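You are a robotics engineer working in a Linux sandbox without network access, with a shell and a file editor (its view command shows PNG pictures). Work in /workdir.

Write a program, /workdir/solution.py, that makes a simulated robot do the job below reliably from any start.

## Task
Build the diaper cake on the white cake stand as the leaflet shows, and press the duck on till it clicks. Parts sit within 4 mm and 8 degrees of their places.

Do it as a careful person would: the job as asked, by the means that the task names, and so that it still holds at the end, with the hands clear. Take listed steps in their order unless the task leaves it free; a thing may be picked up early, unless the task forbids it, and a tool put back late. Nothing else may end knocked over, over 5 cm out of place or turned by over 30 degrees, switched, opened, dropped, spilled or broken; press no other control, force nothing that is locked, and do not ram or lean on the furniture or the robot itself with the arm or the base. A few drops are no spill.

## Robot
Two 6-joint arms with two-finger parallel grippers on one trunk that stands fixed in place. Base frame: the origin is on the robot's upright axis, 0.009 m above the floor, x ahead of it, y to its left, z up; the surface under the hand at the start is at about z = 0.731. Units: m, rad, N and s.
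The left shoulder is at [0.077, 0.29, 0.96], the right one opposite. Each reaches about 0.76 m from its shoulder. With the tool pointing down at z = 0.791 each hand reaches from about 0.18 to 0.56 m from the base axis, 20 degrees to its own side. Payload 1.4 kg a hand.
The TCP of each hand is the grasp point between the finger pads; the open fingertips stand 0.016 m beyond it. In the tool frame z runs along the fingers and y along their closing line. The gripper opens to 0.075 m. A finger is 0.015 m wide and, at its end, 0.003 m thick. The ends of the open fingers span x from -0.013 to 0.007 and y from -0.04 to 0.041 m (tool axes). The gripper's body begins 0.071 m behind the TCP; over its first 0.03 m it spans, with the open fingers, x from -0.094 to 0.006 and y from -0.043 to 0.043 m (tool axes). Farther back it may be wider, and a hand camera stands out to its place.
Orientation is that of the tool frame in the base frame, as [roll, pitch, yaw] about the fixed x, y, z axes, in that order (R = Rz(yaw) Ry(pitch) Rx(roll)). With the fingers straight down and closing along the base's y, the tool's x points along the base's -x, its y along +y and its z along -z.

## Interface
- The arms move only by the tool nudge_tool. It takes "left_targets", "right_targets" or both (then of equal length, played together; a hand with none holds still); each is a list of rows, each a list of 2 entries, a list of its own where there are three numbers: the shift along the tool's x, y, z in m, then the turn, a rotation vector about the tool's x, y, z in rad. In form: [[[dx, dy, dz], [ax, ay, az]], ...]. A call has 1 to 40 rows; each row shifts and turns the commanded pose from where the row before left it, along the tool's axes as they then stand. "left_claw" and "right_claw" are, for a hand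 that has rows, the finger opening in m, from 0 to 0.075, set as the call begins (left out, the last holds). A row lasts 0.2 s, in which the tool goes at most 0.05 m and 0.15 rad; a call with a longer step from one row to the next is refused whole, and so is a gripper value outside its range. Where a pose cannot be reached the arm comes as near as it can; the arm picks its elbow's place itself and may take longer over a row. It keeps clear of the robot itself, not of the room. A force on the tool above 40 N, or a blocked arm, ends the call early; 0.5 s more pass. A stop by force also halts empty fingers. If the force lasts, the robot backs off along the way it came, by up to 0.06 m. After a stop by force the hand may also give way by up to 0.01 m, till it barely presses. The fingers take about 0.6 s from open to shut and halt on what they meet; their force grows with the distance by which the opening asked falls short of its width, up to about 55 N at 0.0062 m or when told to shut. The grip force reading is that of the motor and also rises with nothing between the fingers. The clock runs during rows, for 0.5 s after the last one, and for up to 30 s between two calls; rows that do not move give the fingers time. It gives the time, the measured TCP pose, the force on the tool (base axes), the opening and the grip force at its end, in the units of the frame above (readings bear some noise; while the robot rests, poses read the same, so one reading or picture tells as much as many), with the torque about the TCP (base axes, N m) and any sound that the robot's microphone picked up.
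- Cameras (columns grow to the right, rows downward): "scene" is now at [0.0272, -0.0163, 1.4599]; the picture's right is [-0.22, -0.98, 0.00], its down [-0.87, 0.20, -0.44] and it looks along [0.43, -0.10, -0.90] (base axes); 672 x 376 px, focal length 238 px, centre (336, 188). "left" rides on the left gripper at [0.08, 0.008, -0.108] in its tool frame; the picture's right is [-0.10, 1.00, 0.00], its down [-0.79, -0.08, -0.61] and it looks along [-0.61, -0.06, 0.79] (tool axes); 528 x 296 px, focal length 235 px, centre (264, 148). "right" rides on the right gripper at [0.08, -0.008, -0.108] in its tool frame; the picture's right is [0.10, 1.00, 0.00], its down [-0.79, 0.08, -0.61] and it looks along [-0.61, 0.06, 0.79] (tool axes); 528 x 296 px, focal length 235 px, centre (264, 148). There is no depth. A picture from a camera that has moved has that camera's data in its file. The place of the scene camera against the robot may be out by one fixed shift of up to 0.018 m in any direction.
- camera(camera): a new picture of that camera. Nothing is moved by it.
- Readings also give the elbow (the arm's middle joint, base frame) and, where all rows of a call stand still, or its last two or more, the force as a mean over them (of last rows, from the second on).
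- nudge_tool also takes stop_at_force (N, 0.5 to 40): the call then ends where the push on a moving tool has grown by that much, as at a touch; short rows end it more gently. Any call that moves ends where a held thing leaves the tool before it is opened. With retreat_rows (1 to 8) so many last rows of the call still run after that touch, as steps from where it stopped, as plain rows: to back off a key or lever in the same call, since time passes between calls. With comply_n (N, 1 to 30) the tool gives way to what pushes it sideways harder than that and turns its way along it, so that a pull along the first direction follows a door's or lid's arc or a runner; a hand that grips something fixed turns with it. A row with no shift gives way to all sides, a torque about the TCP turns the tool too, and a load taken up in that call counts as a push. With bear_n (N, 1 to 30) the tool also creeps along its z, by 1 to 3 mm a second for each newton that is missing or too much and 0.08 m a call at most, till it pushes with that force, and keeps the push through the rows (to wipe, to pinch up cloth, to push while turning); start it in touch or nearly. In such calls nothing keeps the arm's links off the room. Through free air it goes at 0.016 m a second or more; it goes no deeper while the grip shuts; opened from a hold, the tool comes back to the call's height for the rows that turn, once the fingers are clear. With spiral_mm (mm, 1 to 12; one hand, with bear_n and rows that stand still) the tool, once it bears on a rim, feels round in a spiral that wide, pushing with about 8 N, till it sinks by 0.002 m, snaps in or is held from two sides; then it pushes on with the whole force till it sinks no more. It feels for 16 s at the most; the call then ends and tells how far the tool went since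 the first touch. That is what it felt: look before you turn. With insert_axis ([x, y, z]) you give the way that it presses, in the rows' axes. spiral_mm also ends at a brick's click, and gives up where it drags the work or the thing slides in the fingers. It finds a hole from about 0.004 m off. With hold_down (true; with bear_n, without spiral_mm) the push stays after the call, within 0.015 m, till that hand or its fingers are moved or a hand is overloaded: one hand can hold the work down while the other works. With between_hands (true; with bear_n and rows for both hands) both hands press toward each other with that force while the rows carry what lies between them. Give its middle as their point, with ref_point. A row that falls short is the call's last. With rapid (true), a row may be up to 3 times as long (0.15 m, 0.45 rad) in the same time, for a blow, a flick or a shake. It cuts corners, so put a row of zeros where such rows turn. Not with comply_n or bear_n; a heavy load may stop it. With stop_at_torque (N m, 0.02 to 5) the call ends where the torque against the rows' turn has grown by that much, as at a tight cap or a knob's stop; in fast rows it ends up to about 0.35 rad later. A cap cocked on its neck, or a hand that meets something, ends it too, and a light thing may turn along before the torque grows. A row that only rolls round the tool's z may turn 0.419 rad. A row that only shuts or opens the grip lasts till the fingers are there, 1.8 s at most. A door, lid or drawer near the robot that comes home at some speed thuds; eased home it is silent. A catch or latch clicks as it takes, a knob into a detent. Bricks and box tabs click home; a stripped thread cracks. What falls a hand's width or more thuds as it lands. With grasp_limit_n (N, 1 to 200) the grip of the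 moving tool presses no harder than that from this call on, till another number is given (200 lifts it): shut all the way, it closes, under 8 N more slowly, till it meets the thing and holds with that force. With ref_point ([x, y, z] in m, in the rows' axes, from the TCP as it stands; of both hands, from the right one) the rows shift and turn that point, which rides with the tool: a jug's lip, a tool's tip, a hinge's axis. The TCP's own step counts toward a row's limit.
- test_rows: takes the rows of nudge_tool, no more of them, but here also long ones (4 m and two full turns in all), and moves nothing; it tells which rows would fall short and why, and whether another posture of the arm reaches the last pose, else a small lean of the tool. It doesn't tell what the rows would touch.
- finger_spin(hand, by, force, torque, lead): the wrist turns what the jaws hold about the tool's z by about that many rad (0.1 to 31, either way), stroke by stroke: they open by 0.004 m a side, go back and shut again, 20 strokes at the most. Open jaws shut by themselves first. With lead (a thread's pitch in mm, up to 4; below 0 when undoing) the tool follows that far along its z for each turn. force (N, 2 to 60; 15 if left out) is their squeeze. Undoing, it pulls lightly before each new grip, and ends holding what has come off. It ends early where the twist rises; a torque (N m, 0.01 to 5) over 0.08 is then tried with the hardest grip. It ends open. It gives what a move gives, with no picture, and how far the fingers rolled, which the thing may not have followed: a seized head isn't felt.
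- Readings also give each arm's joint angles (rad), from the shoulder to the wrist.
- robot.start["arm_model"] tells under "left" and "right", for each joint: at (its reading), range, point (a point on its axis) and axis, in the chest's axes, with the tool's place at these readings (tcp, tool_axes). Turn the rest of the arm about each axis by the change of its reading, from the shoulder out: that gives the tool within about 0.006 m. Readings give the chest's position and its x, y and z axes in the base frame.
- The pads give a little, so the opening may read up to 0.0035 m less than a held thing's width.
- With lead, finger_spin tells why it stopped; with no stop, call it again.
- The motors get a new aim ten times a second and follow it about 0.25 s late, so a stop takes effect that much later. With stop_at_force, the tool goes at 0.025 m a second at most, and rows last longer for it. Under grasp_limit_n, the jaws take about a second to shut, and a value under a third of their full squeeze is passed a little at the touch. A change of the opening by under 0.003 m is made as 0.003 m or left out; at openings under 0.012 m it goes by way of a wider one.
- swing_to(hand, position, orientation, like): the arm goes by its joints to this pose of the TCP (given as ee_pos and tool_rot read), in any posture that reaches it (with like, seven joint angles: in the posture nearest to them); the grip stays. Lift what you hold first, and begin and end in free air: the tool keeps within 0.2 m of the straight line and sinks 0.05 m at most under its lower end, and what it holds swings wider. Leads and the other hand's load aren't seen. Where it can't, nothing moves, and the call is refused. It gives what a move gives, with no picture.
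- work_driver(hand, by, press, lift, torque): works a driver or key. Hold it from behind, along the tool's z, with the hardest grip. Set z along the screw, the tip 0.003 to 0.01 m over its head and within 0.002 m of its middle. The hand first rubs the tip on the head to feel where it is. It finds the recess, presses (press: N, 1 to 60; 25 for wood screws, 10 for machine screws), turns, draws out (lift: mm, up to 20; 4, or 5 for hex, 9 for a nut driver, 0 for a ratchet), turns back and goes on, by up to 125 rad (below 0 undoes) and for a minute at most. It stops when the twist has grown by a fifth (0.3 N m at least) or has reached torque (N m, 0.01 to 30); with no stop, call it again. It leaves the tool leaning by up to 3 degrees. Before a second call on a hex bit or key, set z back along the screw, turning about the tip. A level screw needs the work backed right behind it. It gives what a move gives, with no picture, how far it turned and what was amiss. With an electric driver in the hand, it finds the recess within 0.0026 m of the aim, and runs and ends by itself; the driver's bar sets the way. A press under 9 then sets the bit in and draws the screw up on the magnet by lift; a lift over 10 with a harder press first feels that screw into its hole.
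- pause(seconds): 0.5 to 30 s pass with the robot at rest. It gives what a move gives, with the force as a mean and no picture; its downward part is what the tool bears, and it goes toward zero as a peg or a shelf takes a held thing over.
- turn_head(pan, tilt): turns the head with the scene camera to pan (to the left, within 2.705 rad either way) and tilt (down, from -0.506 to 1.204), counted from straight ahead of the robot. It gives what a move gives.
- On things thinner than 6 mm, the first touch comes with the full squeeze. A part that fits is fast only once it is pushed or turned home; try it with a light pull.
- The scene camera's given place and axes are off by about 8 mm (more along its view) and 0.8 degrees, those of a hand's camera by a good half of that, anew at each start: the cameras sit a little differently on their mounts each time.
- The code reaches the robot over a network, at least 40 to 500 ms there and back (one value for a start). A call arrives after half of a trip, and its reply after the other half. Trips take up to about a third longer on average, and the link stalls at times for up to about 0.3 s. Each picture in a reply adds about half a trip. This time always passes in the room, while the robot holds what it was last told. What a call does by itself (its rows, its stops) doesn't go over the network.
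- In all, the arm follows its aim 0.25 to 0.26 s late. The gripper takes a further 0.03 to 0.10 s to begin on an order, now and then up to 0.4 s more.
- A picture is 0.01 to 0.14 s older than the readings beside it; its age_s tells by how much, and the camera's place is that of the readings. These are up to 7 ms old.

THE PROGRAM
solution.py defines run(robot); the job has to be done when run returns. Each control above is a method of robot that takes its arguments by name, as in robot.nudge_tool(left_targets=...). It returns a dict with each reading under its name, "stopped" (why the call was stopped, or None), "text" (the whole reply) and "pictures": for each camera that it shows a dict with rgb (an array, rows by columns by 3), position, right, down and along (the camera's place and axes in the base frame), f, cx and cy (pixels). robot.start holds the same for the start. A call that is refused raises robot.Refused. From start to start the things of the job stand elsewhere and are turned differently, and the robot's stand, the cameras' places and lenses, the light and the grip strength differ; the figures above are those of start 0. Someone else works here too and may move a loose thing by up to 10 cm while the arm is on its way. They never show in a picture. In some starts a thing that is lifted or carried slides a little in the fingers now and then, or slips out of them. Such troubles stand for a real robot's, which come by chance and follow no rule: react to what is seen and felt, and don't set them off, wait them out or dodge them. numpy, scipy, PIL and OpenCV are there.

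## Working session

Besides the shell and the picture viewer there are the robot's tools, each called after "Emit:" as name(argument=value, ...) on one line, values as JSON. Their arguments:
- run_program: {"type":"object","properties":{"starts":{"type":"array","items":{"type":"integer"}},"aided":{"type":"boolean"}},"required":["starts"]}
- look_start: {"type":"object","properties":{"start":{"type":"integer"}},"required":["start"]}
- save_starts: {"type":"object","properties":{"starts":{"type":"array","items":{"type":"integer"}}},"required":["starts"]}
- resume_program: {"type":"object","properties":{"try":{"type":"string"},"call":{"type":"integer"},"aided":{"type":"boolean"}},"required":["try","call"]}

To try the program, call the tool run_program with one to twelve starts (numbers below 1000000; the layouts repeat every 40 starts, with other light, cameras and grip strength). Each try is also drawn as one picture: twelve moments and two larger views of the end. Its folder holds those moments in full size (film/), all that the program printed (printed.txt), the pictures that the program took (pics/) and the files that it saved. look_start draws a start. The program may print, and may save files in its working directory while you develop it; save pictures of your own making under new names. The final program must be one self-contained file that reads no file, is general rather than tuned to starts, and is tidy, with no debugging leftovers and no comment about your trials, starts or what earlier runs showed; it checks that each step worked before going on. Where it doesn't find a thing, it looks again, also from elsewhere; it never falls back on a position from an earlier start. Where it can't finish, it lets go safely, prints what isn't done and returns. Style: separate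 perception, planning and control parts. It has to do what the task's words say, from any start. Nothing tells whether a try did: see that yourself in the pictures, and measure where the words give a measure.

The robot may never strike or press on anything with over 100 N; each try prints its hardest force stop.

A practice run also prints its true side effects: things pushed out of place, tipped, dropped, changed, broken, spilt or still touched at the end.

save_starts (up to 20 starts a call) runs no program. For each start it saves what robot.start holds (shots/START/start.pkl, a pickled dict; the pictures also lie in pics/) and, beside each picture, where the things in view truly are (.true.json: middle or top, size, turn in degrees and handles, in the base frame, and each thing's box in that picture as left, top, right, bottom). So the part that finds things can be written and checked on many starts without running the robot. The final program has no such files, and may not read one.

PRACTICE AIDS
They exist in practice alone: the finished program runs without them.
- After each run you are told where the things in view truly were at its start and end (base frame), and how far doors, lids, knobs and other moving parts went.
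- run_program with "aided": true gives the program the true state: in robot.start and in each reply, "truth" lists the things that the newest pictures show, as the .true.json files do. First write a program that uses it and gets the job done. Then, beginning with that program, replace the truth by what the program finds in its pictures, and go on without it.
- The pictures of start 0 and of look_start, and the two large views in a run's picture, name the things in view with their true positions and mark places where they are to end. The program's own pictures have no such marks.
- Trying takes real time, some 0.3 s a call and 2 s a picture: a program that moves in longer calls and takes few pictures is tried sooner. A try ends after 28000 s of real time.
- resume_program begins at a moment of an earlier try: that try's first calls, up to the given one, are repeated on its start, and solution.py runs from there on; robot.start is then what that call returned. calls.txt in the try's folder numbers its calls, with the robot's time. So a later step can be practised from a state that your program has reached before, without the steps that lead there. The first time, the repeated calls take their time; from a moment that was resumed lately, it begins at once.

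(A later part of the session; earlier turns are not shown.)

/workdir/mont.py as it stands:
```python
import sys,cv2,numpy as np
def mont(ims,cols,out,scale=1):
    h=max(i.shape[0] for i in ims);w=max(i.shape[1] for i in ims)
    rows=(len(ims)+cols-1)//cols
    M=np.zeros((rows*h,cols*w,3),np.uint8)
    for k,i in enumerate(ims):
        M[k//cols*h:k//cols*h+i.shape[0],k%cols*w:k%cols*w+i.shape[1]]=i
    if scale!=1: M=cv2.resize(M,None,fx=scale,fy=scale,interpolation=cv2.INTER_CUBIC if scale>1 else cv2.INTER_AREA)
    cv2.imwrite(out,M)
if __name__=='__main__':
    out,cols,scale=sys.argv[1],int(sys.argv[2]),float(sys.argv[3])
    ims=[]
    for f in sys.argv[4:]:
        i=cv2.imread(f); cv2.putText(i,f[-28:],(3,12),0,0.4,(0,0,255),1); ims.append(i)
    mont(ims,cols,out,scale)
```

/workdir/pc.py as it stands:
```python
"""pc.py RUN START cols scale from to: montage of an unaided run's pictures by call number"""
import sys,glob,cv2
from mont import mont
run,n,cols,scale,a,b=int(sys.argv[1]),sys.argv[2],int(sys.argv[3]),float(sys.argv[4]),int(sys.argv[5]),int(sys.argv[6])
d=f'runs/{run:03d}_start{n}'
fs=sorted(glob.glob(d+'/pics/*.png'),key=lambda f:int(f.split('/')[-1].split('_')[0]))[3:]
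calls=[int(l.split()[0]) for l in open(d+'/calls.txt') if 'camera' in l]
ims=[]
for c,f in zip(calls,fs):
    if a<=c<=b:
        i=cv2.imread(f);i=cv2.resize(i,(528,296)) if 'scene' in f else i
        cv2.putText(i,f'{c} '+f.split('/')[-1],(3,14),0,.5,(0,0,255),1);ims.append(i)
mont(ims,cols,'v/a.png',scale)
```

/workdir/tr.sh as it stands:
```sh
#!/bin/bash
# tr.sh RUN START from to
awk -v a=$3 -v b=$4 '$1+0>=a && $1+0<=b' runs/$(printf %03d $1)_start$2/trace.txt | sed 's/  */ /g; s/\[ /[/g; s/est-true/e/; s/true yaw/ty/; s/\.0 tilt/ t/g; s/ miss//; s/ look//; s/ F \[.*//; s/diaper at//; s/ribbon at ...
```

View /workdir/v/a.png

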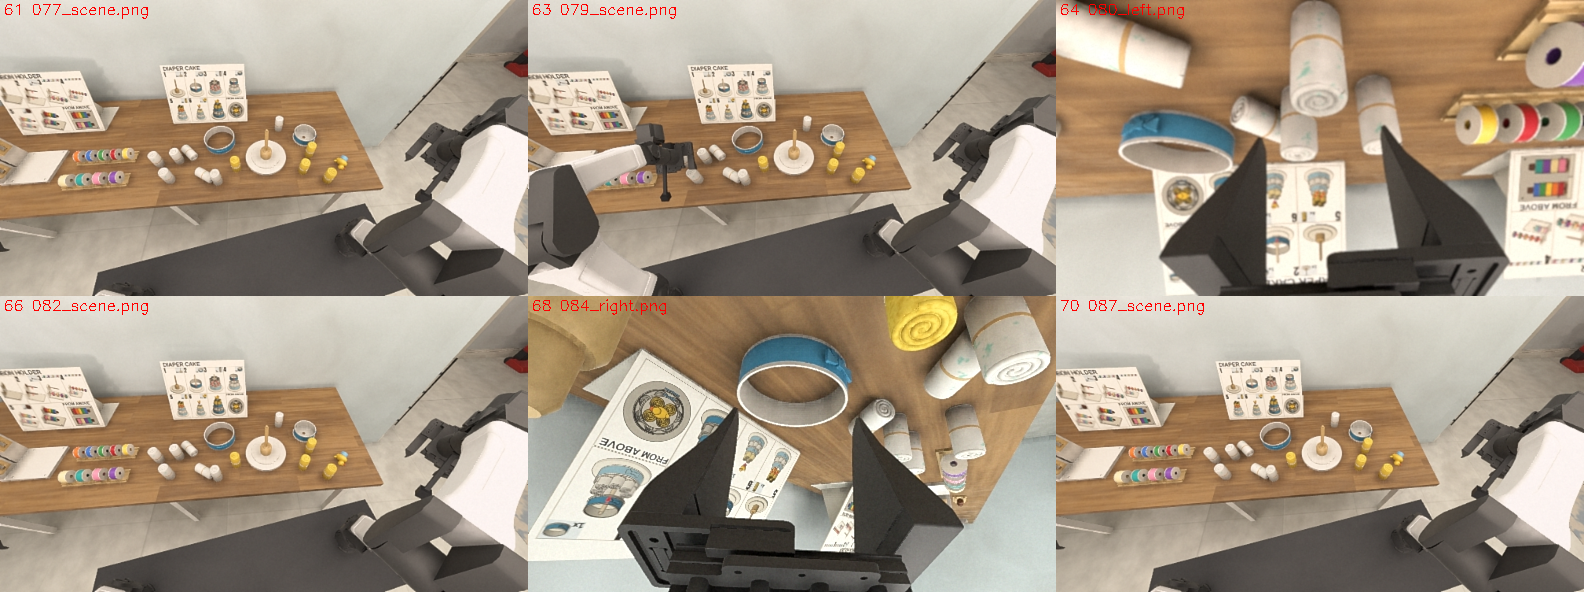

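```bash
cd /workdir && for s in 1043 1046 1048; do echo == $s; grep -E "GONE|FAILED|SCATTERED|RELEASED|PICK" runs/051_start$s/trace.txt | cut -c1-200 | head -40; done
```

```text
== 1043
26 PICK left diaper roll [331. -91.  42.] pitch 30 q [-1.   0.6  1.7  0.3 -0.1 -0. ] t=44 cpu=4
46 PICK right diaper roll [298.  41.  42.] pitch 30 q [ 1.   0.5  2.1  0.1 -0.   0.1] t=79 cpu=7
64 PICK left diaper roll [394. 358.  42.] pitch 30 q [0.2 0.2 2.4 0.1 0.  0.1] t=112 cpu=8
67   GONE [('diaper roll', [0.6, 0.03, 0.04], [1.0, 2011.93, 0.36, 0.56])]
67 FAILED the diaper roll is no longer where it was
76   GONE [('diaper roll', [0.6, 0.03, 0.04], [0.42, 3157.18, 0.16, 0.62])]
76 FAILED the diaper roll is no longer where it was
82   GONE [('diaper roll', [0.6, 0.03, 0.04], [0.88, 1234.0, 0.44, 0.5])]
82 FAILED the diaper roll is no longer where it was
88   GONE [('diaper roll', [0.6, 0.03, 0.04], [1.0, 1208.87, 0.38, 0.55])]
88 FAILED the diaper roll is no longer where it was
97 PICK left ribbon band [478. 225.  23.] pitch 30 q [-0.3  0.5  2.2  0.1  0.2  0.5] t=283 cpu=72
100   GONE [('diaper roll', [0.6, 0.03, 0.04], [1.0, 1579.05, 0.38, 0.51])]
100 FAILED the diaper roll is no longer where it was
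102 PICK left ribbon band [478. 225.  23.] pitch 30 q [-0.3  0.5  2.2  0.1  0.2  0.5] t=303 cpu=73
105   GONE [('diaper roll', [0.6, 0.03, 0.04], [1.0, 1592.78, 0.41, 0.51])]
105 FAILED the diaper roll is no longer where it was
107 PICK left ribbon band [478. 226.  23.] pitch 30 q [-0.3  0.5  2.2  0.1  0.2  0.5] t=312 cpu=74
110   GONE [('diaper roll', [0.6, 0.03, 0.04], [1.0, 1595.29, 0.38, 0.53])]
110 FAILED the diaper roll is no longer where it was
112 PICK left ribbon band [478. 225.  23.] pitch 30 q [-0.3  0.5  2.2  0.1  0.2  0.5] t=320 cpu=74
115   GONE [('diaper roll', [0.6, 0.03, 0.04], [1.0, 1581.12, 0.38, 0.53])]
115 FAILED the diaper roll is no longer where it was
117 PICK left ribbon band [478. 226.  23.] pitch 30 q [-0.3  0.5  2.2  0.1  0.2  0.5] t=328 cpu=75
120   GONE [('diaper roll', [0.6, 0.03, 0.04], [1.0, 1576.55, 0.38, 0.54])]
120 FAILED the diaper roll is no longer where it was
== 1046
26 PICK left diaper roll [519. 347.  42.] pitch 30 q [ 0.1  0.6  1.8  0.3 -0.1 -0. ] t=38 cpu=5
73 PICK right diaper roll [324.   2.  42.] pitch 30 q [0.9 0.4 2.1 0.2 0.  0.1] t=122 cpu=16
121 PICK left diaper roll [ 300. -129.   42.] pitch 30 q [-1.1  0.7  1.6  0.3 -0.   0. ] t=231 cpu=29
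125   GONE [('diaper roll', [0.42, -0.29, 0.04], [0.99, 1460.68, 0.53, 0.41])]
125 FAILED the diaper roll is no longer where it was
161 PICK left ribbon band [581. 134.  23.] pitch 30 q [-0.3  0.8  1.5  0.4 -0.4 -0.6] t=373 cpu=93
164   GONE [('ribbon band', [0.58, 0.13, 0.02], [0.54, 954.59, 0.08, 0.92])]
164 FAILED the ribbon band is no longer where it was
199 PICK left ribbon band [574. 212.  23.] pitch 52 q [-0.4  1.1  1.2  0.3 -0.8 -0.7] t=454 cpu=105
238 RELEASED misfit 0.20 ribbon at [-0.6 -0.5 38.9] yaw 141 tilt 0.0 est-true [ 0.4  0.7 -0.2] true yaw 138.0 tilt 0
241 PICK left diaper roll [467.   5.  42.] pitch 67 q [-0.9  0.8  1.6  0.2 -1.1 -1. ] t=522 cpu=110
285 RELEASED misfit 0.46 diaper at [47.5 20.  63.1] yaw -87 tilt 0.0 est-true [0.5 1.  0.1] true yaw 46.0 tilt 0
285 PICK left diaper roll [ 299. -130.   42.] pitch 45 q [-1.1  0.5  2.  -0.1 -0.   0. ] t=582 cpu=115
289   GONE [('diaper roll', [0.42, -0.29, 0.04], [0.85, 1534.34, 0.45, 0.46])]
289 FAILED the diaper roll is no longer where it was
322 PICK left diaper roll [ 299. -129.   42.] pitch 45 q [-1.1  0.6  2.  -0.1 -0.   0. ] t=655 cpu=130
326   GONE [('diaper roll', [0.42, -0.29, 0.04], [0.84, 1536.04, 0.44, 0.47])]
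326 FAILED the diaper roll is no longer where it was
359 PICK left diaper roll [ 299. -130.   42.] pitch 45 q [-1.1  0.5  2.  -0.1 -0.   0. ] t=728 cpu=145
363   GONE [('diaper roll', [0.42, -0.29, 0.04], [0.84, 1526.62, 0.46, 0.45])]
363 FAILED the diaper roll is no longer where it was
396 PICK left diaper roll [ 300. -129.   42.] pitch 45 q [-1.1  0.5  2.  -0.1 -0.   0. ] t=800 cpu=158
400   GONE [('diaper roll', [0.42, -0.29, 0.04], [0.83, 1546.27, 0.45, 0.47])]
400 FAILED the diaper roll is no longer where it was
433 PICK left diaper roll [ 300. -129.   42.] pitch 45 q [-1.1  0.5  2.  -0.1 -0.   0. ] t=871 cpu=172
437   GONE [('diaper roll', [0.42, -0.29, 0.04], [0.84, 1557.95, 0.45, 0.46])]
437 FAILED the diaper roll is no longer where it was
470 PICK left diaper roll [ 299. -129.   42.] pitch 45 q [-1.1  0.6  2.  -0.1 -0.   0. ] t=944 cpu=187
474   GONE [('diaper roll', [0.42, -0.29, 0.04], [0.83, 1529.51, 0.45, 0.45])]
474 FAILED the diaper roll is no longer where it was
507 PICK left diaper roll [ 299. -129.   42.] pitch 45 q [-1.1  0.5  2.  -0.1 -0.   0. ] t=1015 cpu=202
511   GONE [('diaper roll', [0.42, -0.29, 0.04], [0.84, 1530.23, 0.44, 0.46])]
511 FAILED the diaper roll is no longer where it was
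== 1048
23 PICK left diaper roll [498. 312.  42.] pitch 30 q [ 0.   0.5  1.9  0.2  0.  -0.1] t=35 cpu=3
44 PICK left diaper roll [430. 117.  42.] pitch 30 q [-0.5  0.4  2.   0.2 -0.  -0.1] t=77 cpu=5
59 PICK right diaper roll [380.  43.  42.] pitch 30 q [ 0.8  0.6  1.8  0.3  0.  -0. ] t=102 cpu=6
62   GONE [('diaper roll', [0.38, 0.04, 0.04], [0.92, 5853.17, 0.51, 0.48])]
62 FAILED the diaper roll is no longer where it was
68 PICK left ribbon band [645. 285.  23.] pitch 42 q [0.1 1.  1.2 0.2 0.2 0.2] t=191 cpu=53
93 RELEASED misfit 0.26 ribbon at [104.8 372.9  22.9] yaw 60 tilt 0.0 est-true [-4.6  1.4 -0.1] true yaw 60.0 tilt 0
99 PICK left ribbon band [646. 284.  23.] pitch 52 q [ 0.2  1.   1.3 -0.1  0.4  0.3] t=248 cpu=55
145 RELEASED misfit 0.16 ribbon at [ 0.5  0.3 38.9] yaw 79 tilt 0.0 est-true [ 0.4 -0.4 -0.1] true yaw 76.0 tilt 0
148 PICK right diaper roll [343. 298.  42.] pitch 67 q [ 1.1  1.   1.4 -0.4 -0.  -0. ] t=330 cpu=60
186 RELEASED misfit 0.35 diaper at [ 38.9 -29.6  63.1] yaw 42 tilt 0.0 est-true [ 0.9  0.4 -0.9] true yaw 31.0 tilt 0
186 PICK right diaper roll [379.  44.  42.] pitch 45 q [ 0.8  0.5  2.1 -0.2  0.2  0.1] t=394 cpu=64
190   GONE [('diaper roll', [0.38, 0.04, 0.04], [0.5, 8587.75, 0.28, 0.72])]
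190 FAILED the diaper roll is no longer where it was
192 PICK right diaper roll [379.  44.  42.] pitch 45 q [ 0.8  0.5  2.1 -0.2  0.1  0.1] t=408 cpu=67
195   GONE [('diaper roll', [0.38, 0.05, 0.04], [0.54, 8197.65, 0.32, 0.68])]
195 FAILED the diaper roll is no longer where it was
197 PICK right diaper roll [379.  44.  42.] pitch 45 q [ 0.8  0.5  2.1 -0.2  0.1  0.1] t=421 cpu=71
200   GONE [('diaper roll', [0.38, 0.05, 0.04], [0.54, 8294.13, 0.32, 0.68])]
200 FAILED the diaper roll is no longer where it was
202 PICK right diaper roll [379.  44.  42.] pitch 45 q [ 0.8  0.5  2.1 -0.2  0.1  0.1] t=433 cpu=75
205   GONE [('diaper roll', [0.38, 0.05, 0.04], [0.52, 8378.44, 0.3, 0.7])]
205 FAILED the diaper roll is no longer where it was
207 PICK left diaper roll [656.  87.  42.] pitch 67 q [-0.3  0.9  1.6 -0.5  0.3  0.1] t=447 cpu=78
242 RELEASED misfit 0.44 diaper at [47.8 12.8 63.2] yaw -37 tilt 0.0 est-true [-0.2  0.8 -0.9] true yaw -99.0 tilt 0
242 PICK right diaper roll [379.  44.  42.] pitch 45 q [ 0.8  0.5  2.1 -0.2  0.1  0.1] t=504 cpu=82
246   GONE [('diaper roll', [0.38, 0.04, 0.04], [0.55, 8419.51, 0.34, 0.66])]
246 FAILED the diaper roll is no longer where it was
248 PICK left diaper roll [448. 241.  42.] pitch 57 q [-0.3  0.3  2.6 -0.7 -0.4 -0.3] t=518 cpu=85
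283 RELEASED misfit 0.42 diaper at [20.2 46.3 63.2] yaw -35 tilt 0.0 est-true [-0.8  2.3 -0.8] true yaw 87.0 tilt 0
283 PICK right diaper roll [379.  43.  42.] pitch 45 q [ 0.8  0.5  2.1 -0.2  0.1  0.1] t=575 cpu=89
287   GONE [('diaper roll', [0.38, 0.04, 0.04], [0.53, 8432.98, 0.31, 0.69])]
287 FAILED the diaper roll is no longer where it was
289 PICK right diaper roll [379.  43.  42.] pitch 45 q [ 0.8  0.5  2.1 -0.2  0.1  0.1] t=589 cpu=92
292   GONE [('diaper roll', [0.38, 0.04, 0.04], [0.55, 8062.7, 0.34, 0.66])]
292 FAILED the diaper roll is no longer where it was
294 PICK right diaper roll [379.  43.  42.] pitch 45 q [ 0.8  0.5  2.1 -0.2  0.1  0.1] t=601 cpu=95
297   GONE [('diaper roll', [0.38, 0.04, 0.04], [0.53, 8791.78, 0.3, 0.7])]
297 FAILED the diaper roll is no longer where it was
```

```bash
cd /workdir && cat src/p0*.py
```

```text
"""Builds the diaper cake: band, seven diaper rolls, tier, four terry rolls, duck.

The file has five parts: models, perception, planning, control and the job itself.
Poses are 4 x 4 matrices in a world frame: the base frame, moved up so that the table top is z = 0.
"""
import copy
import functools
import itertools
from typing import Callable, NamedTuple

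import cv2
import numpy as np
from scipy import ndimage
from scipy.optimize import least_squares
from scipy.sparse import csgraph
from scipy.spatial.transform import Rotation

# ======================================================================================
# Models: geometry, the arms and the parts
# ======================================================================================

X, Y, Z = range(3)
DEG = np.pi / 180
SIDES = {'left': 1, 'right': -1}


class Failed(Exception):
    """A step did not work."""


class Slipped(Failed):
    """A part has left the fingers."""


def shift(x=0.0, y=0.0, z=0.0):
    pose = np.zeros(np.broadcast(x, y, z).shape + (4, 4)) + np.eye(4)
    pose[..., 0, 3], pose[..., 1, 3], pose[..., 2, 3] = x, y, z
    return pose


def turn(axis, angle):
    pose = np.zeros(np.shape(angle) + (4, 4)) + np.eye(4)
    i, j = (axis + 1) % 3, (axis + 2) % 3
    pose[..., i, i] = pose[..., j, j] = np.cos(angle)
    pose[..., j, i], pose[..., i, j] = np.sin(angle), -np.sin(angle)
    return pose


def make_pose(position, rotation):
    pose = shift(*position)
    pose[:3, :3] = rotation.as_matrix()
    return pose


def inverse(pose):
    out = pose.copy()
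    out[..., :3, :3] = np.swapaxes(pose[..., :3, :3], -1, -2)
    out[..., :3, 3:] = -out[..., :3, :3] @ pose[..., :3, 3:]
    return out


def carry(pose, points):
    """The points (n x 3), given in the pose's frame, in the frame outside it."""
    return points @ np.swapaxes(pose[..., :3, :3], -1, -2) + pose[..., None, :3, 3]


def displaced(pose, step):
    """The pose shifted by step[:3] and turned about its own origin by step[3:]."""
    out = pose.copy()
    out[:3, :3] = cv2.Rodrigues(np.array(step[3:], float))[0] @ pose[:3, :3]
    out[:3, 3] += step[:3]
    return out


def mirrored(pose):
    """The pose of a symmetric thing as a mirror across y shows it."""
    flip = np.diag([1, -1, 1, 1])
    return flip @ pose @ flip


def rotation_vector(pose):
    return Rotation.from_matrix(pose[..., :3, :3]).as_rotvec()


def length(vectors):
    return np.sqrt(np.sum(np.square(vectors), -1))


def heading(vector):
    return np.arctan2(vector[..., 1], vector[..., 0])


def wrap(angle):
    return (angle + np.pi) % (2 * np.pi) - np.pi


def round_angles(count):
    return np.arange(count) * 2 * np.pi / count


def circle(radius, z, angles):
    return np.stack(np.broadcast_arrays(radius * np.cos(angles), radius * np.sin(angles), z), -1)


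def grid(*axes):
    return np.stack(np.meshgrid(*axes, indexing='ij'), -1).reshape(-1, len(axes)).astype(float)


def pointing(yaw, pitch):
    """Tool orientation with a level closing line; pitch swings the fingers from down to ahead."""
    return turn(Z, yaw) @ turn(Y, np.pi - pitch)


# ---- The arms ----

TABLE_HEIGHT = 0.738  # nominal; the cameras find the true one
JOINT_AXES = (Z, Y, Y, Y, X, Z)
LINKS = shift(*np.array([[.02, 0, 0], [0, 0, .264], [-.06, 0, .245], [0, 0, .074], [0, 0, 0],
                         [.044, 0, .1663]]).T)
JOINT_LOW = np.array([-2.0, -1.5, 0.34, -1.53, -1.5, -2.05])
JOINT_HIGH = np.array([2.0, 2.05, 3.0, 1.53, 1.5, 2.05])
WIDE_OPEN = 0.075


def link_frames(joints):
    """The frames of the six joints and of the tool, from the shoulder."""
    frames, pose = [], np.eye(4)
    for i, axis in enumerate(JOINT_AXES):
        frames.append(pose @ turn(axis, joints[..., i]))
        pose = frames[-1] @ LINKS[i]
    return np.stack(frames + [pose], -3)


def solve_joints(tool):
    """Joint angles for tool poses given from the shoulder; too far a pose gives a straight elbow."""
    wrist = (tool @ inverse(LINKS[5]))[..., :3, 3]
    swing = heading(wrist)
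    local = turn(Z, -swing) @ tool
    slope = np.arctan2(local[..., 0, 2], local[..., 2, 2]) % (2 * np.pi)
    out = length(wrist[..., :2]) - LINKS[0, X, 3] - LINKS[3, Z, 3] * np.sin(slope)
    up = wrist[..., 2] - LINKS[3, Z, 3] * np.cos(slope)
    upper, fore = length(LINKS[1:3, :3, 3])
    bend = np.arccos(np.clip((out ** 2 + up ** 2 - upper ** 2 - fore ** 2) / (2 * upper * fore), -1, 1))
    shoulder = np.arctan2(out, up) - np.arctan2(fore * np.sin(bend), upper + fore * np.cos(bend))
    elbow = bend - np.arctan2(LINKS[2, X, 3], LINKS[2, Z, 3])
    return np.stack([swing, shoulder, elbow, slope - shoulder - elbow,
                     np.arcsin(np.clip(-local[..., 1, 2], -1, 1)),
                     np.arctan2(local[..., 1, 0], local[..., 1, 1])], -1)


def joint_room(joints):
    """How far the nearest joint is from its limit; negative beyond it. A nearly straight elbow
    counts by the little reach that it has left."""
    room = np.minimum(joints - JOINT_LOW, JOINT_HIGH - joints).min(-1)
    bend = joints[..., 2] - JOINT_LOW[2]
    return np.minimum(room, .45 * bend * (abs(bend) + .25))


def ball_row(start, end, radius, count):
    return np.c_[np.linspace(start, end, count), np.full(count, radius)]


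def finger_balls():
    """One finger as balls (x, y, z, radius) in the tool frame, with its pad at y = 0."""
    rows = []
    for z in (.0145, .011, .007, .003, -.002, -.007, -.013, -.019, -.026, -.034, -.043, -.053):
        radius = np.interp(z, (-.055, -.046, -.014, .013), (.0233, .0195, .0065, .003)) / 2
        back = np.interp(z, (-.058, -.044, .0134, .016), (-.085, -.0573, -.009, -.005)) + radius
        front = .0072 - radius
        count = int((front - back) / max(.005, radius)) + 2
        rows.append(ball_row((back, radius, z), (front, radius, z), radius, count))
    corners = [[.004, .0205, -.055, .004], [.0045, .0168, -.046, .0035], [.0045, .0105, -.03, .003]]
    return np.vstack(rows + [corners, ball_row((-.082, .019, -.057), (-.052, .018, -.052), .009, 4)])


FINGER_BALLS = finger_balls()
PALM_BALLS = np.vstack([ball_row((x, -.031, -.075), (x, .031, -.075), .014, 5)
                        for x in np.linspace(-.082, -.006, 6)])
CAMERA_BALLS = np.vstack([ball_row((-.01, 0, -.118), (.07, 0, -.118), .008, 9),
                          ball_row((.087, -.008, -.118), (.087, .008, -.118), .016, 2)])
MOTOR_BALLS = np.vstack([ball_row((-.044, 0, -.11), (-.044, 0, -.185), .034, 4),
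                         ball_row((-.086, -.012, -.103), (-.086, .012, -.103), .02, 2)])
LINK_BALLS = {1: ball_row((0, 0, .1), (0, 0, .264), .042, 5),
              2: ball_row((-.06, 0, .01), (-.06, 0, .245), .036, 7),
              3: ball_row((-.065, 0, .02), (-.065, 0, .074), .038, 2)}
LINK_BALL_COUNT = sum(map(len, LINK_BALLS.values()))
SHELF_BALLS = grid(np.linspace(-.08, .155, 20), np.linspace(-.432, .432, 40), [-.094], [.004])  # z from the shoulders


def body_distance(points):
    """How far points are from the robot's shelf, shoulders and mast, beyond the room it keeps there."""
    x, y, z = points[..., X], abs(points[..., Y]), points[..., Z]
    shelf = length(np.maximum(np.stack([x - .145, y - .42, z - .1], -1), 0)) - .026
    shoulder = np.hypot(np.maximum(np.hypot(x - .06, y - .3) - .05, 0), np.maximum(z - .22, 0)) - .015
    return np.minimum(np.minimum(shelf, shoulder), np.hypot(x + .02, y) - .105)


def hand_pieces(gap):
    """The hand as groups of balls in the tool frame: two fingers, palm, motor, camera."""
    finger = FINGER_BALLS + [0, gap / 2, 0, 0]
    return [finger, finger * [1, -1, 1, 1], PALM_BALLS, MOTOR_BALLS, CAMERA_BALLS]


# ---- The parts ----

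WOOD, WHITE, BLUE, YELLOW, ORANGE, TAN, VAGUE = range(7)
PLATE_TOP, DISC_TOP, HUB_TOP, DOWEL_TOP, PEG_TOP = 0.016, 0.021, 0.066, 0.197, 0.210
ROLL_RADIUS, ROLL_HEIGHT = 0.021, 0.085
TIER_FLOOR = 0.004


class Kind:
    """A part's shape: tubes (inner radius, outer radius, bottom, top, colour) about its z axis
    and eggs (centre, half axes, tilt about y, colour). VAGUE pieces give no outline."""

    def __init__(self, name, count, tubes, eggs=(), roughness=0.0003, rounding=0.0):
        self.name, self.count, self.tubes = name, count, tubes
        self.roughness, self.rounding = roughness, rounding
        self.eggs = [(shift(*centre) @ turn(Y, tilt), np.array(half), colour)
                     for centre, half, tilt, colour in eggs]
        self.radius = max([tube[1] for tube in tubes] + [abs(c[X]) + h[X] for c, h, _, _ in eggs])
        self.height = max([tube[3] for tube in tubes] + [c[Z] + h[Z] for c, h, _, _ in eggs])
        self.size = np.hypot(self.radius, self.height / 2)

    def distance(self, points):
        """Signed distance from the shape of points given in its frame."""
        across, up = np.hypot(points[..., X], points[..., Y]), points[..., Z]
        nearest = np.full(up.shape, np.inf)
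        for inner, outer, bottom, top, _ in self.tubes:
            a = np.maximum(across - outer, inner - across) if inner else across - outer
            b = np.maximum(up - top, bottom - up)
            nearest = np.minimum(nearest, np.where((a > 0) & (b > 0), np.hypot(a, b), np.maximum(a, b)))
        for frame, half, _ in self.eggs:
            unit = carry(inverse(frame), points) / half + 1e-9
            nearest = np.minimum(nearest, length(unit) * (length(unit) - 1) / length(unit / half))
        return nearest


STAND = Kind('cake stand', 1, [(0, .0999, .001, .014, WHITE), (0, .097, .014, PLATE_TOP, WHITE),
                               (0, .07, PLATE_TOP, DISC_TOP, WHITE),
                               (0, .0276, DISC_TOP, .0578, TAN), (0, .025, .0578, HUB_TOP, VAGUE),
                               (0, .008, HUB_TOP, DOWEL_TOP, TAN), (0, .0049, DOWEL_TOP, .2087, TAN)])
BAND = Kind('ribbon band', 1, [(.0728, .0757, 0, .0457, WHITE), (.0757, .0759, .0048, .04, BLUE)])
TIER = Kind('cake tier', 1, [(.0085, .0602, .001, TIER_FLOOR, WHITE), (.0538, .0566, TIER_FLOOR, .0433, WHITE),
                             (.0566, .0568, .0079, .0391, BLUE)])
DIAPER = Kind('diaper roll', 7, [(0, ROLL_RADIUS, 0, .0843, WHITE), (ROLL_RADIUS, .0212, .0398, .0436, TAN)],
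              roughness=0.0005, rounding=0.0038)
TERRY = Kind('terry roll', 4, [(0, ROLL_RADIUS, 0, .0843, YELLOW), (ROLL_RADIUS, .0212, .0396, .0439, WHITE)],
             roughness=0.0005, rounding=0.0038)
DUCK = Kind('duck topper', 1, [(0, .016, 0, .016, BLUE)],
            [((0, 0, .0298), (.0266, .0183, .0159), 0, YELLOW), ((.0119, 0, .0526), (.013,) * 3, 0, YELLOW),
             ((-.0239, 0, .0386), (.0099, .0067, .0049), .695, YELLOW),
             ((.0264, 0, .0508), (.0073, .0065, .0028), 0, ORANGE)])
KINDS = (STAND, BAND, TIER, DUCK, TERRY, DIAPER)
ROLLS, RINGS, PEGGED = (DIAPER, TERRY), (BAND, TIER), (TIER, DUCK)
BOW = -90 * DEG  # where a ring has its bow, in its own frame
# A bow's half width, how far it stands out, the height of its middle and the half height of its ends.
BOW_SIZES = {BAND: (.02575, .003, .02575, .008), TIER: (.0192, .00225, .0265, .006)}

# How things rest on the table when they are not upright.
DUCK_LYING = shift(0, .029, .026) @ turn(Y, -4.6 * DEG) @ turn(X, 106 * DEG)
ROLL_LYING = shift(-ROLL_HEIGHT / 2, 0, ROLL_RADIUS) @ turn(Y, 90 * DEG)
```

```bash
cd /workdir && ./tr.sh 51 1046 289 326 | cut -c1-170; python pc.py 51 1046 4 0.75 288 326
```

```text
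289 left all 523 0.90 part 38 0.96  [-152.7 36.1 42.1] yaw -20 tilt 0.0 e [-0.7 -0.9 0.1] ty 55 t 0
289 GONE [('diaper roll', [0.42, -0.29, 0.04], [0.85, 1534.34, 0.45, 0.46])]
289 FAILED the diaper roll is no longer where it was
291 scene all 717 0.97 part 21 1.00  [-152.7 36.2 42.1] yaw -20 tilt 0.0 e [-0.7 -0.8 0.1] ty 55 t 0
291 scene all 0 0.00 
293 right all 118 0.94 part 0 0.00  [-152.7 36.2 42.1] yaw -20 tilt 0.0 e [-0.7 -0.8 0.1] ty 55 t 0
293 right all 0 0.00 
295 right all 48 0.99 part 0 0.00  [-152.6 36.2 42.1] yaw -20 tilt 0.0 e [-0.6 -0.8 0.1] ty 55 t 0
295 right all 0 0.00 
298 left all 0 0.00 part 0 0.00  [-152.6 36.2 42.1] yaw -20 tilt 0.0 e [-0.6 -0.8 0.1] ty 55 t 0
298 left all 0 0.00 
300 left all 0 0.00 part 0 0.00  [-152.6 36.2 42.1] yaw -20 tilt 0.0 e [-0.6 -0.8 0.1] ty 55 t 0
300 left all 0 0.00 
302 left all 338 0.90 part 0 0.00  [-152.6 36.2 42.1] yaw -20 tilt 0.0 e [-0.6 -0.8 0.1] ty 55 t 0
302 left all 0 0.00 
305 right all 281 0.92 part 0 0.00  [-152.6 36.2 42.1] yaw -20 tilt 0.0 e [-0.6 -0.8 0.1] ty 55 t 0
305 right all 0 0.00 
307 right all 436 0.85 part 0 0.00  [-152.6 36.1 42.1] yaw -20 tilt 0.0 e [-0.6 -0.9 0.1] ty 55 t 0
307 right all 0 0.00 
310 left all 129 0.89 part 0 0.00  [-152.6 36.1 42.1] yaw -20 tilt 0.0 e [-0.6 -0.9 0.1] ty 55 t 0
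310 left all 0 0.00 
312 left all 0 0.00 part 0 0.00  [-152.6 36.1 42.1] yaw -20 tilt 0.0 e [-0.6 -0.9 0.1] ty 55 t 0
312 left all 0 0.00 
315 right all 150 0.93 part 0 0.00  [-152.6 36.1 42.1] yaw -20 tilt 0.0 e [-0.6 -0.9 0.1] ty 55 t 0
315 right all 0 0.00 
317 right all 404 0.91 part 64 1.00  [-152.6 36.2 42.1] yaw -20 tilt 0.0 e [-0.6 -0.8 0.1] ty 55 t 0
317 right all 0 0.00 
320 left all 211 0.98 part 0 0.00  [-152.7 36.2 42.1] yaw -20 tilt 0.0 e [-0.7 -0.8 0.1] ty 55 t 0
320 left all 0 0.00 
322 left all 0 0.00 part 0 0.00  [-152.7 36.2 42.1] yaw -20 tilt 0.0 e [-0.7 -0.8 0.1] ty 55 t 0
322 left all 0 0.00 
322 PICK left diaper roll [299. -129. 42.] pitch 45 q [-1.1 0.6 2. -0.1 -0. 0. ] t=655 cpu=130
325 scene all 441 0.97 part 0 0.00  [-152.7 36.2 42.1] yaw -20 tilt 0.0 e [-0.7 -0.8 0.1] ty 55 t 0
326 left all 520 0.90 part 38 0.93  [-152.4 35.4 42.1] yaw -20 tilt 0.0 e [-0.4 -1.6 0.1] ty 55 t 0
326 GONE [('diaper roll', [0.42, -0.29, 0.04], [0.84, 1536.04, 0.44, 0.47])]
326 FAILED the diaper roll is no longer where it was
```

View /workdir/v/a.png

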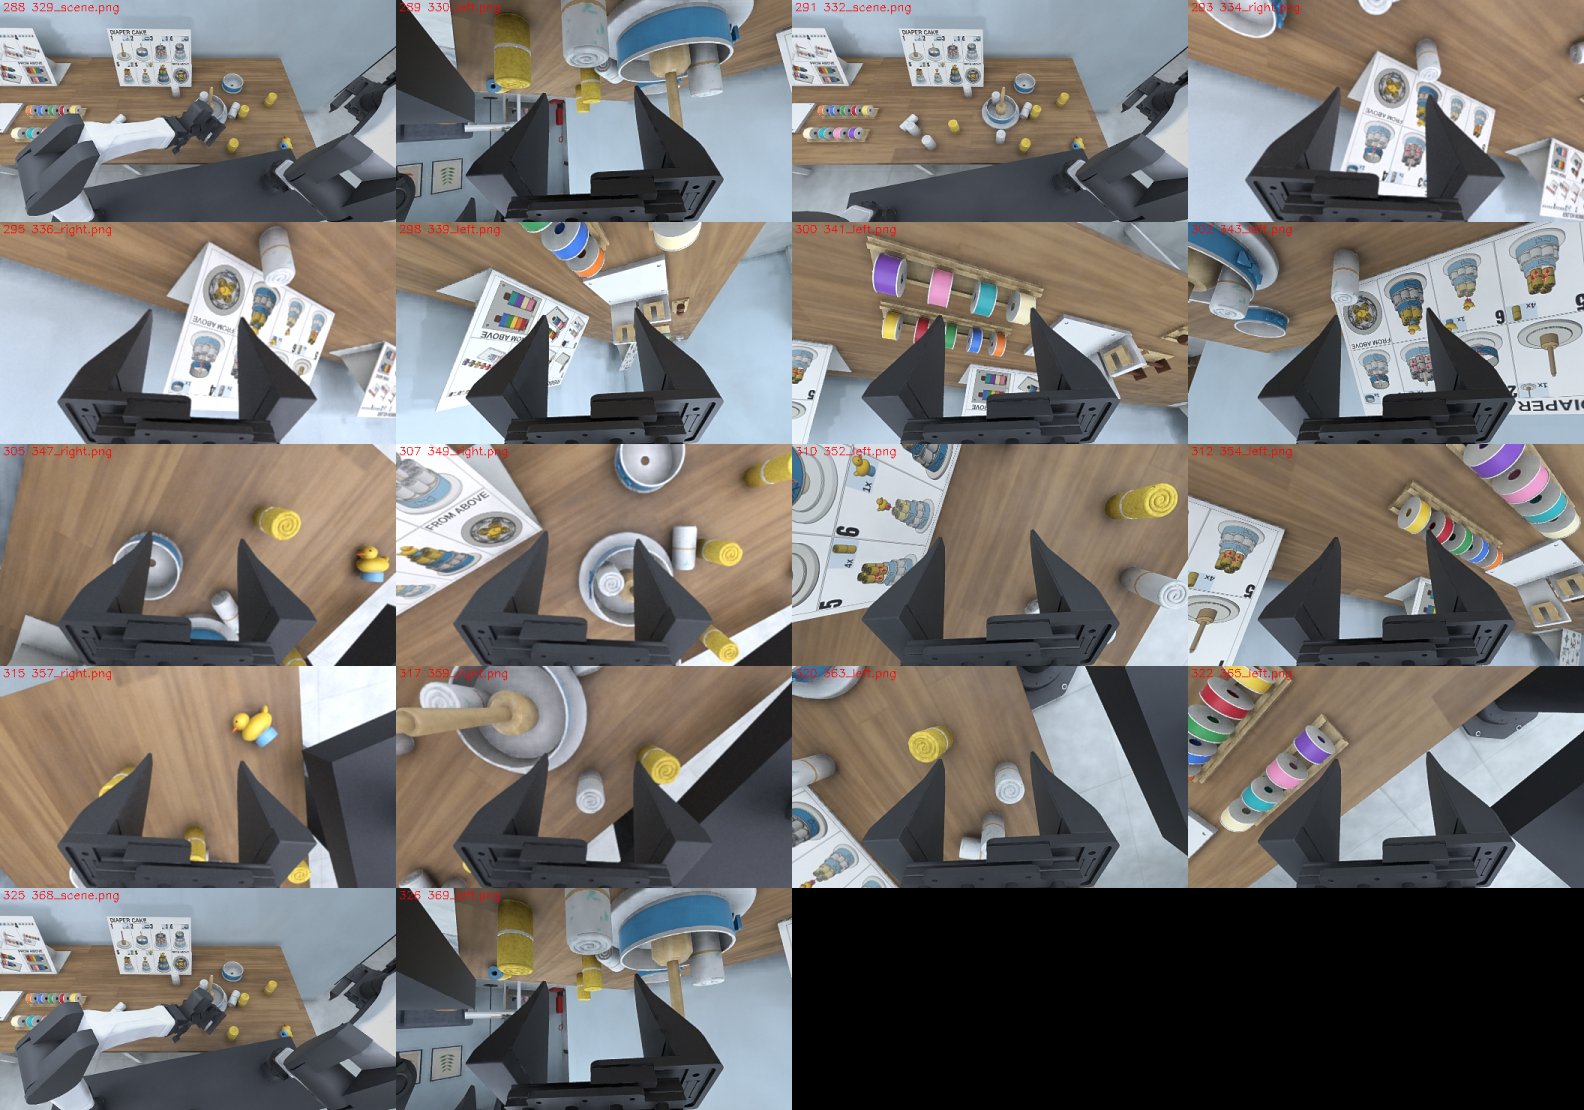

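```bash
cd /workdir && cat ov.py tools.py dbg.py; ls runs/051_start1046 | head -20
```

```text
"""ov.py RUN START cols k idx...: overlays of logged looks"""
from tools import *
import json,glob
BAL={};ROOM={}
def load(run,s):
    d=glob.glob(f'runs/{int(run):03d}_start{s}')[0];log,looks=pickle.load(open(d+'/log.pkl','rb'));L={}
    for i,name,pose,hid,shapes,truth in looks: L[i]=(name,pose,hid,shapes,truth)
    files=dict(zip([i+1 for i,l in enumerate(log) if l[0]=='camera'][::-1],sorted(glob.glob(d+'/pics/*.png'),key=lambda f:int(f.split('/')[-1].split('_')[0]))[::-1]))
    def get(i):
        name,pose,hid,shapes,truth=L[i];f=files[i][:-4];j=json.load(open(f+'.json'))
        rgb=cv2.imread(f+'.png')[...,::-1]
        v=View(dict(rgb=rgb,f=j.get('f',j.get('focal_px')),cx=rgb.shape[1]/2,cy=rgb.shape[0]/2,right=[1,0,0],down=[0,1,0],along=[0,0,1],position=[0,0,0]),name,BAL.setdefault((d,name),np.zeros(2)),ROOM.get(d))
        v.pose=pose;v.screen=FAR*(1-np.unpackbits(hid)[:v.screen.size].reshape(v.screen.shape)).astype(np.float32)
        return v,[(KN[n],p) for n,p in shapes],truth
    for i in sorted(L)[4::-1]: v,sh,_=get(i)
    ROOM[d]=Room(v);ROOM[d].map_clutter(sh)
    return get,L,log
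if __name__=='__main__':
    get,L,log=load(*sys.argv[1:3]);ims=[]
    for i in map(int,sys.argv[5:]):
        v,sh,T=get(i);im=draw(v,sh,float(sys.argv[4]));cv2.putText(im,str(i),(5,20),0,.6,(0,0,255),2);ims.append(im)
    mont.mont(ims,int(sys.argv[3]),'v/a.png')
from core import *
import pickle,time,sys,mont
np.set_printoptions(precision=2,suppress=True,linewidth=200)
def draw(v,shapes,k=2,flip=None):
    im=v.rgb[...,::-1].copy();im[~v.clear]*=[1,.8,1]
    im=cv2.resize(im.astype(np.uint8),None,fx=k,fy=k,interpolation=cv2.INTER_CUBIC);E=Edges(v,shapes)
    if len(E.owner):
      t,ok=E.find(np.full(len(E.owner),2.5))
      for u,g,b in zip(E.pixels,ok&(abs(t)<1.3),E.bold): cv2.circle(im,tuple(np.round((u+.5)*k-.5).astype(int)),1,((0,200,0) if b else (255,150,0)) if g else (0,0,255),-1)
    return im if v.name=='scene' else im[::-1,::-1].copy()
def truth_of(log,T=None):
    T={} if T is None else T
    for n,kw,o in log:
        for t in o.get('truth') or []: T[t['name'],tuple(t['centre'])]=t
    return list(T.values())
def compare(w,T):
    A=[];B=[]
    for p in w.parts:
        c=np.array([t['centre'][:2] for t in T if t['name']==p.kind.name]);A.append(p.middle[:2]);B.append(c[length(c-A[-1]).argmin()])
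    A,B=np.array(A)@[1,1j],np.array(B)@[1,1j];k=np.array([p.kind is not DUCK for p in w.parts])&(abs(A-B)<.06)
    a,b=A-A[k].mean(),B-B[k].mean();r=np.vdot(a[k],b[k])/np.vdot(a[k],a[k]);return abs(a*r-b)*1e3,abs(r)
class Replay:
    def __init__(s,f): s.start,s.log=pickle.load(open(f,'rb'))
    def camera(s,camera): return s.cur
def replay_cal(s,run='010'):
    R=Replay(f'runs/{run}_start{s}/log.pkl');w=World(R);T=truth_of(R.log);shots={h:[] for h in SIDES};V=[]
    for n,kw,o in R.log:
        if n=='nudge_tool':
            w.read(o);h='left' if 'left_targets' in kw else 'right';w.arms[h].slack=o['slack'];continue
        R.cur=o;c=kw['camera']
        if c=='scene': w.survey();V.append(w.room.view)
        elif not w.parts:
            shots[c].append((View(o['pictures'][c]),w.arms[c].gap))
            if len(shots[c])==2: w.arms[c].mount=fit_mount(w.arms[c].mount,shots[c])
        else: V.append(w.look(c)[0])
    return w,V,T
KN={k.name:k for k in KINDS}
def closeups(s,run='012'):
    R=Replay(f'runs/{run}_start{s}/log.pkl');out,P=pickle.load(open(f'runs/{run}_start{s}/out.pkl','rb'));V=[]
    for i,pose,hid in out:
        c=R.log[i][1]['camera'];v=View(R.log[i][2]['pictures'][c],c);v.pose=pose;v.hidden=hid;V.append(v)
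    return V,[(KN[n],p) for n,p in P],truth_of(R.log)
def crop(v,c,r,n,im=None,k=1):
    u=(v.project(np.array(c))+.5)*k-.5;r=r*v.focal/v.depth(np.array(c))*k;im=v.rgb[...,::-1] if im is None else im[::-1,::-1]
    return cv2.warpAffine(im.astype(np.float32),np.array([[-2*r/n,0,u[0]+r],[0,-2*r/n,u[1]+r]]),(n,n),flags=cv2.INTER_CUBIC|cv2.WARP_INVERSE_MAP).clip(0,255).astype(np.uint8)
import pickle, time, traceback
np.set_printoptions(precision=1, suppress=True, linewidth=200)
REC = None
def say(*a):
    with open('trace.txt', 'a') as f: print(len(REC.log), *a, file=f)
class Recorder:
    def __init__(self, robot):
        global REC; REC = self
        self.r = robot; self.start = robot.start; self.Refused = robot.Refused; self.log = []; self.looks = []; self.truth = robot.start.get('truth') or []; self.t0 = time.time()
    def __getattr__(self, name):
        def call(**kw):
            out = getattr(self.r, name)(**kw)
            self.log.append((name, kw, {k: v for k, v in out.items() if k != 'pictures'}))
            if name == 'camera': self.truth = out.get('truth') or []
            else:
                odd = {k: v for k, v in out.items() if v and not k.startswith(('left_', 'right_', 'chest', 'head')) and 'joints allow' not in k and k not in ('time', 'text', 'truth', 'pictures')}
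                if odd: say('   !!', odd)
            return out
        return call
    def save(self):
        pickle.dump((self.log, self.looks), open('log.pkl', 'wb'))
def versus(w, p):
    """estimate minus truth, both counted from the stand (mm)"""
    T = [t for t in REC.truth if t['name'] == p.kind.name]; S = [t for t in REC.truth if t['name'] == 'cake stand']
    if S: REC.stand = S[0]
    if p.anchor is None or not T or not w.of(STAND) or 'stand' not in vars(REC): return ''
    mine = p.middle - w.of(STAND)[0].pose[:3, 3]
    bow = lambda t: circle({BAND: .003, TIER: .001}.get(p.kind, 0), 0, t['yaw'] * DEG + BOW)
    d = [mine - (np.array(t['centre']) - bow(t) - REC.stand['centre'] + [0, 0, .105]) for t in T]; i = int(np.argmin(length(np.array(d))))
    return f"est-true {d[i] * 1e3} true yaw {T[i]['yaw']} tilt {T[i]['tilt']}"
def state(w, p):
    if not w.of(STAND): return ''
    P = p.pose
    return f"{p.kind.name[:6]} at {(p.middle - w.of(STAND)[0].pose[:3, 3]) * 1e3} yaw {heading(P[:3, 0]) / DEG:.0f} tilt {np.arccos(min(1, P[2, 2])) / DEG:.1f} {versus(w, p)}"
def hook(cls, name, before=None, after=None):
    f = getattr(cls, name)
    def g(self, *a, **k):
        if before: before(self, *a, **k)
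        out = f(self, *a, **k)
        if after: after(self, out, *a, **k)
        return out
    setattr(cls, name, g)
FOCUS = [None]
def _fit(w, sup, view, *a, **k):
    REC.looks.append((len(REC.log), view.name, view.pose, np.packbits(~view.clear), [(p.kind.name, p.pose) for p in w.parts], REC.truth))
    p = FOCUS[0]; n = sum(a for a, b in sup.values())
    say('  look', view.name, f'all {n} {sum(a * b for a, b in sup.values()) / max(n, 1):.2f}', f'part {sup[p][0]} {sup[p][1]:.2f} ' + state(w, p) if p in sup else '')
hook(World, 'look', after=lambda w, v, *a, **k: _fit(w, v.support, v))
hook(World, 'search', after=lambda w, o, v: _fit(w, {}, v))
hook(World, 'gone', after=lambda w, out, v: out and say('  GONE', [(p.kind.name, p.middle.round(2).tolist(), np.round(presence(v, (p.kind, p.pose), w.shapes()), 2).tolist()) for p in out]))
def _pick(b, arm, part, grasp, *a, **k):
    FOCUS[0] = part; t = part.pose @ grasp
    say('PICK', arm.side, part.kind.name, (part.middle * 1e3).round(), f'pitch {np.arccos(-t[2, 2]) / DEG:.0f} q {arm.model.solve(t)} t={time.time() - REC.t0:.0f} cpu={time.process_time():.0f}')
hook(Builder, 'pick', before=_pick)
hook(Builder, 'place', before=lambda b, arm, part, seat, *a, **k: say('PLACE', 'cake' if seat.stand else 'table', seat.local[:3, 3] * 1e3, f'yaw {heading(seat.local[:3, 0]) / DEG:.0f}'))
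hook(Arm, 'glide', after=lambda a, o, tool, *x, **k: say('  glide miss', a.miss(tool) * 1e3, f'z {tool[2, 3] * 1e3:.0f} F', a.reply[a.side + '_contact_force']))
hook(Arm, 'settle', after=lambda a, o, tool, tol, point=(0, 0, 0), *x, **k: say('  settle miss', a.miss(tool, point) * 1e3))
hook(Arm, 'grip', after=lambda a, o, *x, **k: say('  grip', x, a.model.gap, a.reply[a.side + '_grip_force']))

def is_start(robot, *ns):
    return any(np.allclose(robot.start['left_ee_pos'], STARTS[n], atol=.002) for n in ns)
STARTS = {0: [0.307, 0.1274, 0.9614], 1: [0.3026, 0.1376, 0.9666], 2: [0.3509, 0.178, 0.9632], 3: [0.3135, 0.1035, 0.9729], 4: [0.2886, 0.4181, 0.9773], 5: [0.3081, 0.2437, 0.9685], 6: [0.2879, 0.4307, 0.9701], 7: [0.3322, 0.2762, 1.0135], 8: [0.3037, 0.1369, 0.9677], 9: [0.2924, 0.4145, 0.9806], 10: [0.2771, 0.4424, 1.009], 11: [0.285, 0.1733, 0.9989], 12: [0.2827, 0.4364, 0.9729], 13: [0.3094, 0.1296, 1.0093], 14: [0.2848, 0.2748, 1.0123], 15: [0.2708, 0.4468, 0.97], 16: [0.3001, 0.1568, 1.0289], 17: [0.2801, 0.3952, 1.0083], 18: [0.2553, 0.0965, 1.0135], 19: [0.2843, 0.4319, 1.0102], 20: [0.3254, 0.2233, 0.972], 21: [0.3207, 0.0874, 0.9637], 22: [0.3239, 0.2233, 1.004], 23: [0.3266, 0.2247, 1.0005], 24: [0.1979, 0.5214, 0.9652], 25: [0.3225, 0.2254, 1.0025], 26: [0.3553, 0.2547, 0.9686], 27: [0.3538, 0.2511, 0.9629], 28: [0.3291, 0.218, 0.975], 29: [0.2672, 0.0659, 0.9772], 30: [0.2785, 0.4409, 1.0092], 31: [0.3212, 0.2299, 0.9664], 32: [0.3369, 0.252, 0.9645], 33: [0.3465, 0.1894, 0.9623], 34: [0.2968, 0.1505, 0.9689], 35: [0.264, 0.4669, 1.0064], 36: [0.2951, 0.4074, 0.9601], 37: [0.3246, 0.2234, 0.986], 38: [0.3341, 0.2078, 0.973], 39: [0.3052, 0.1323, 0.9696]}
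calls.txt
film
film.png
log.pkl
pics
printed.txt
solution.py
state125.pkl
state164.pkl
state289.pkl
state326.pkl
trace.txt
```

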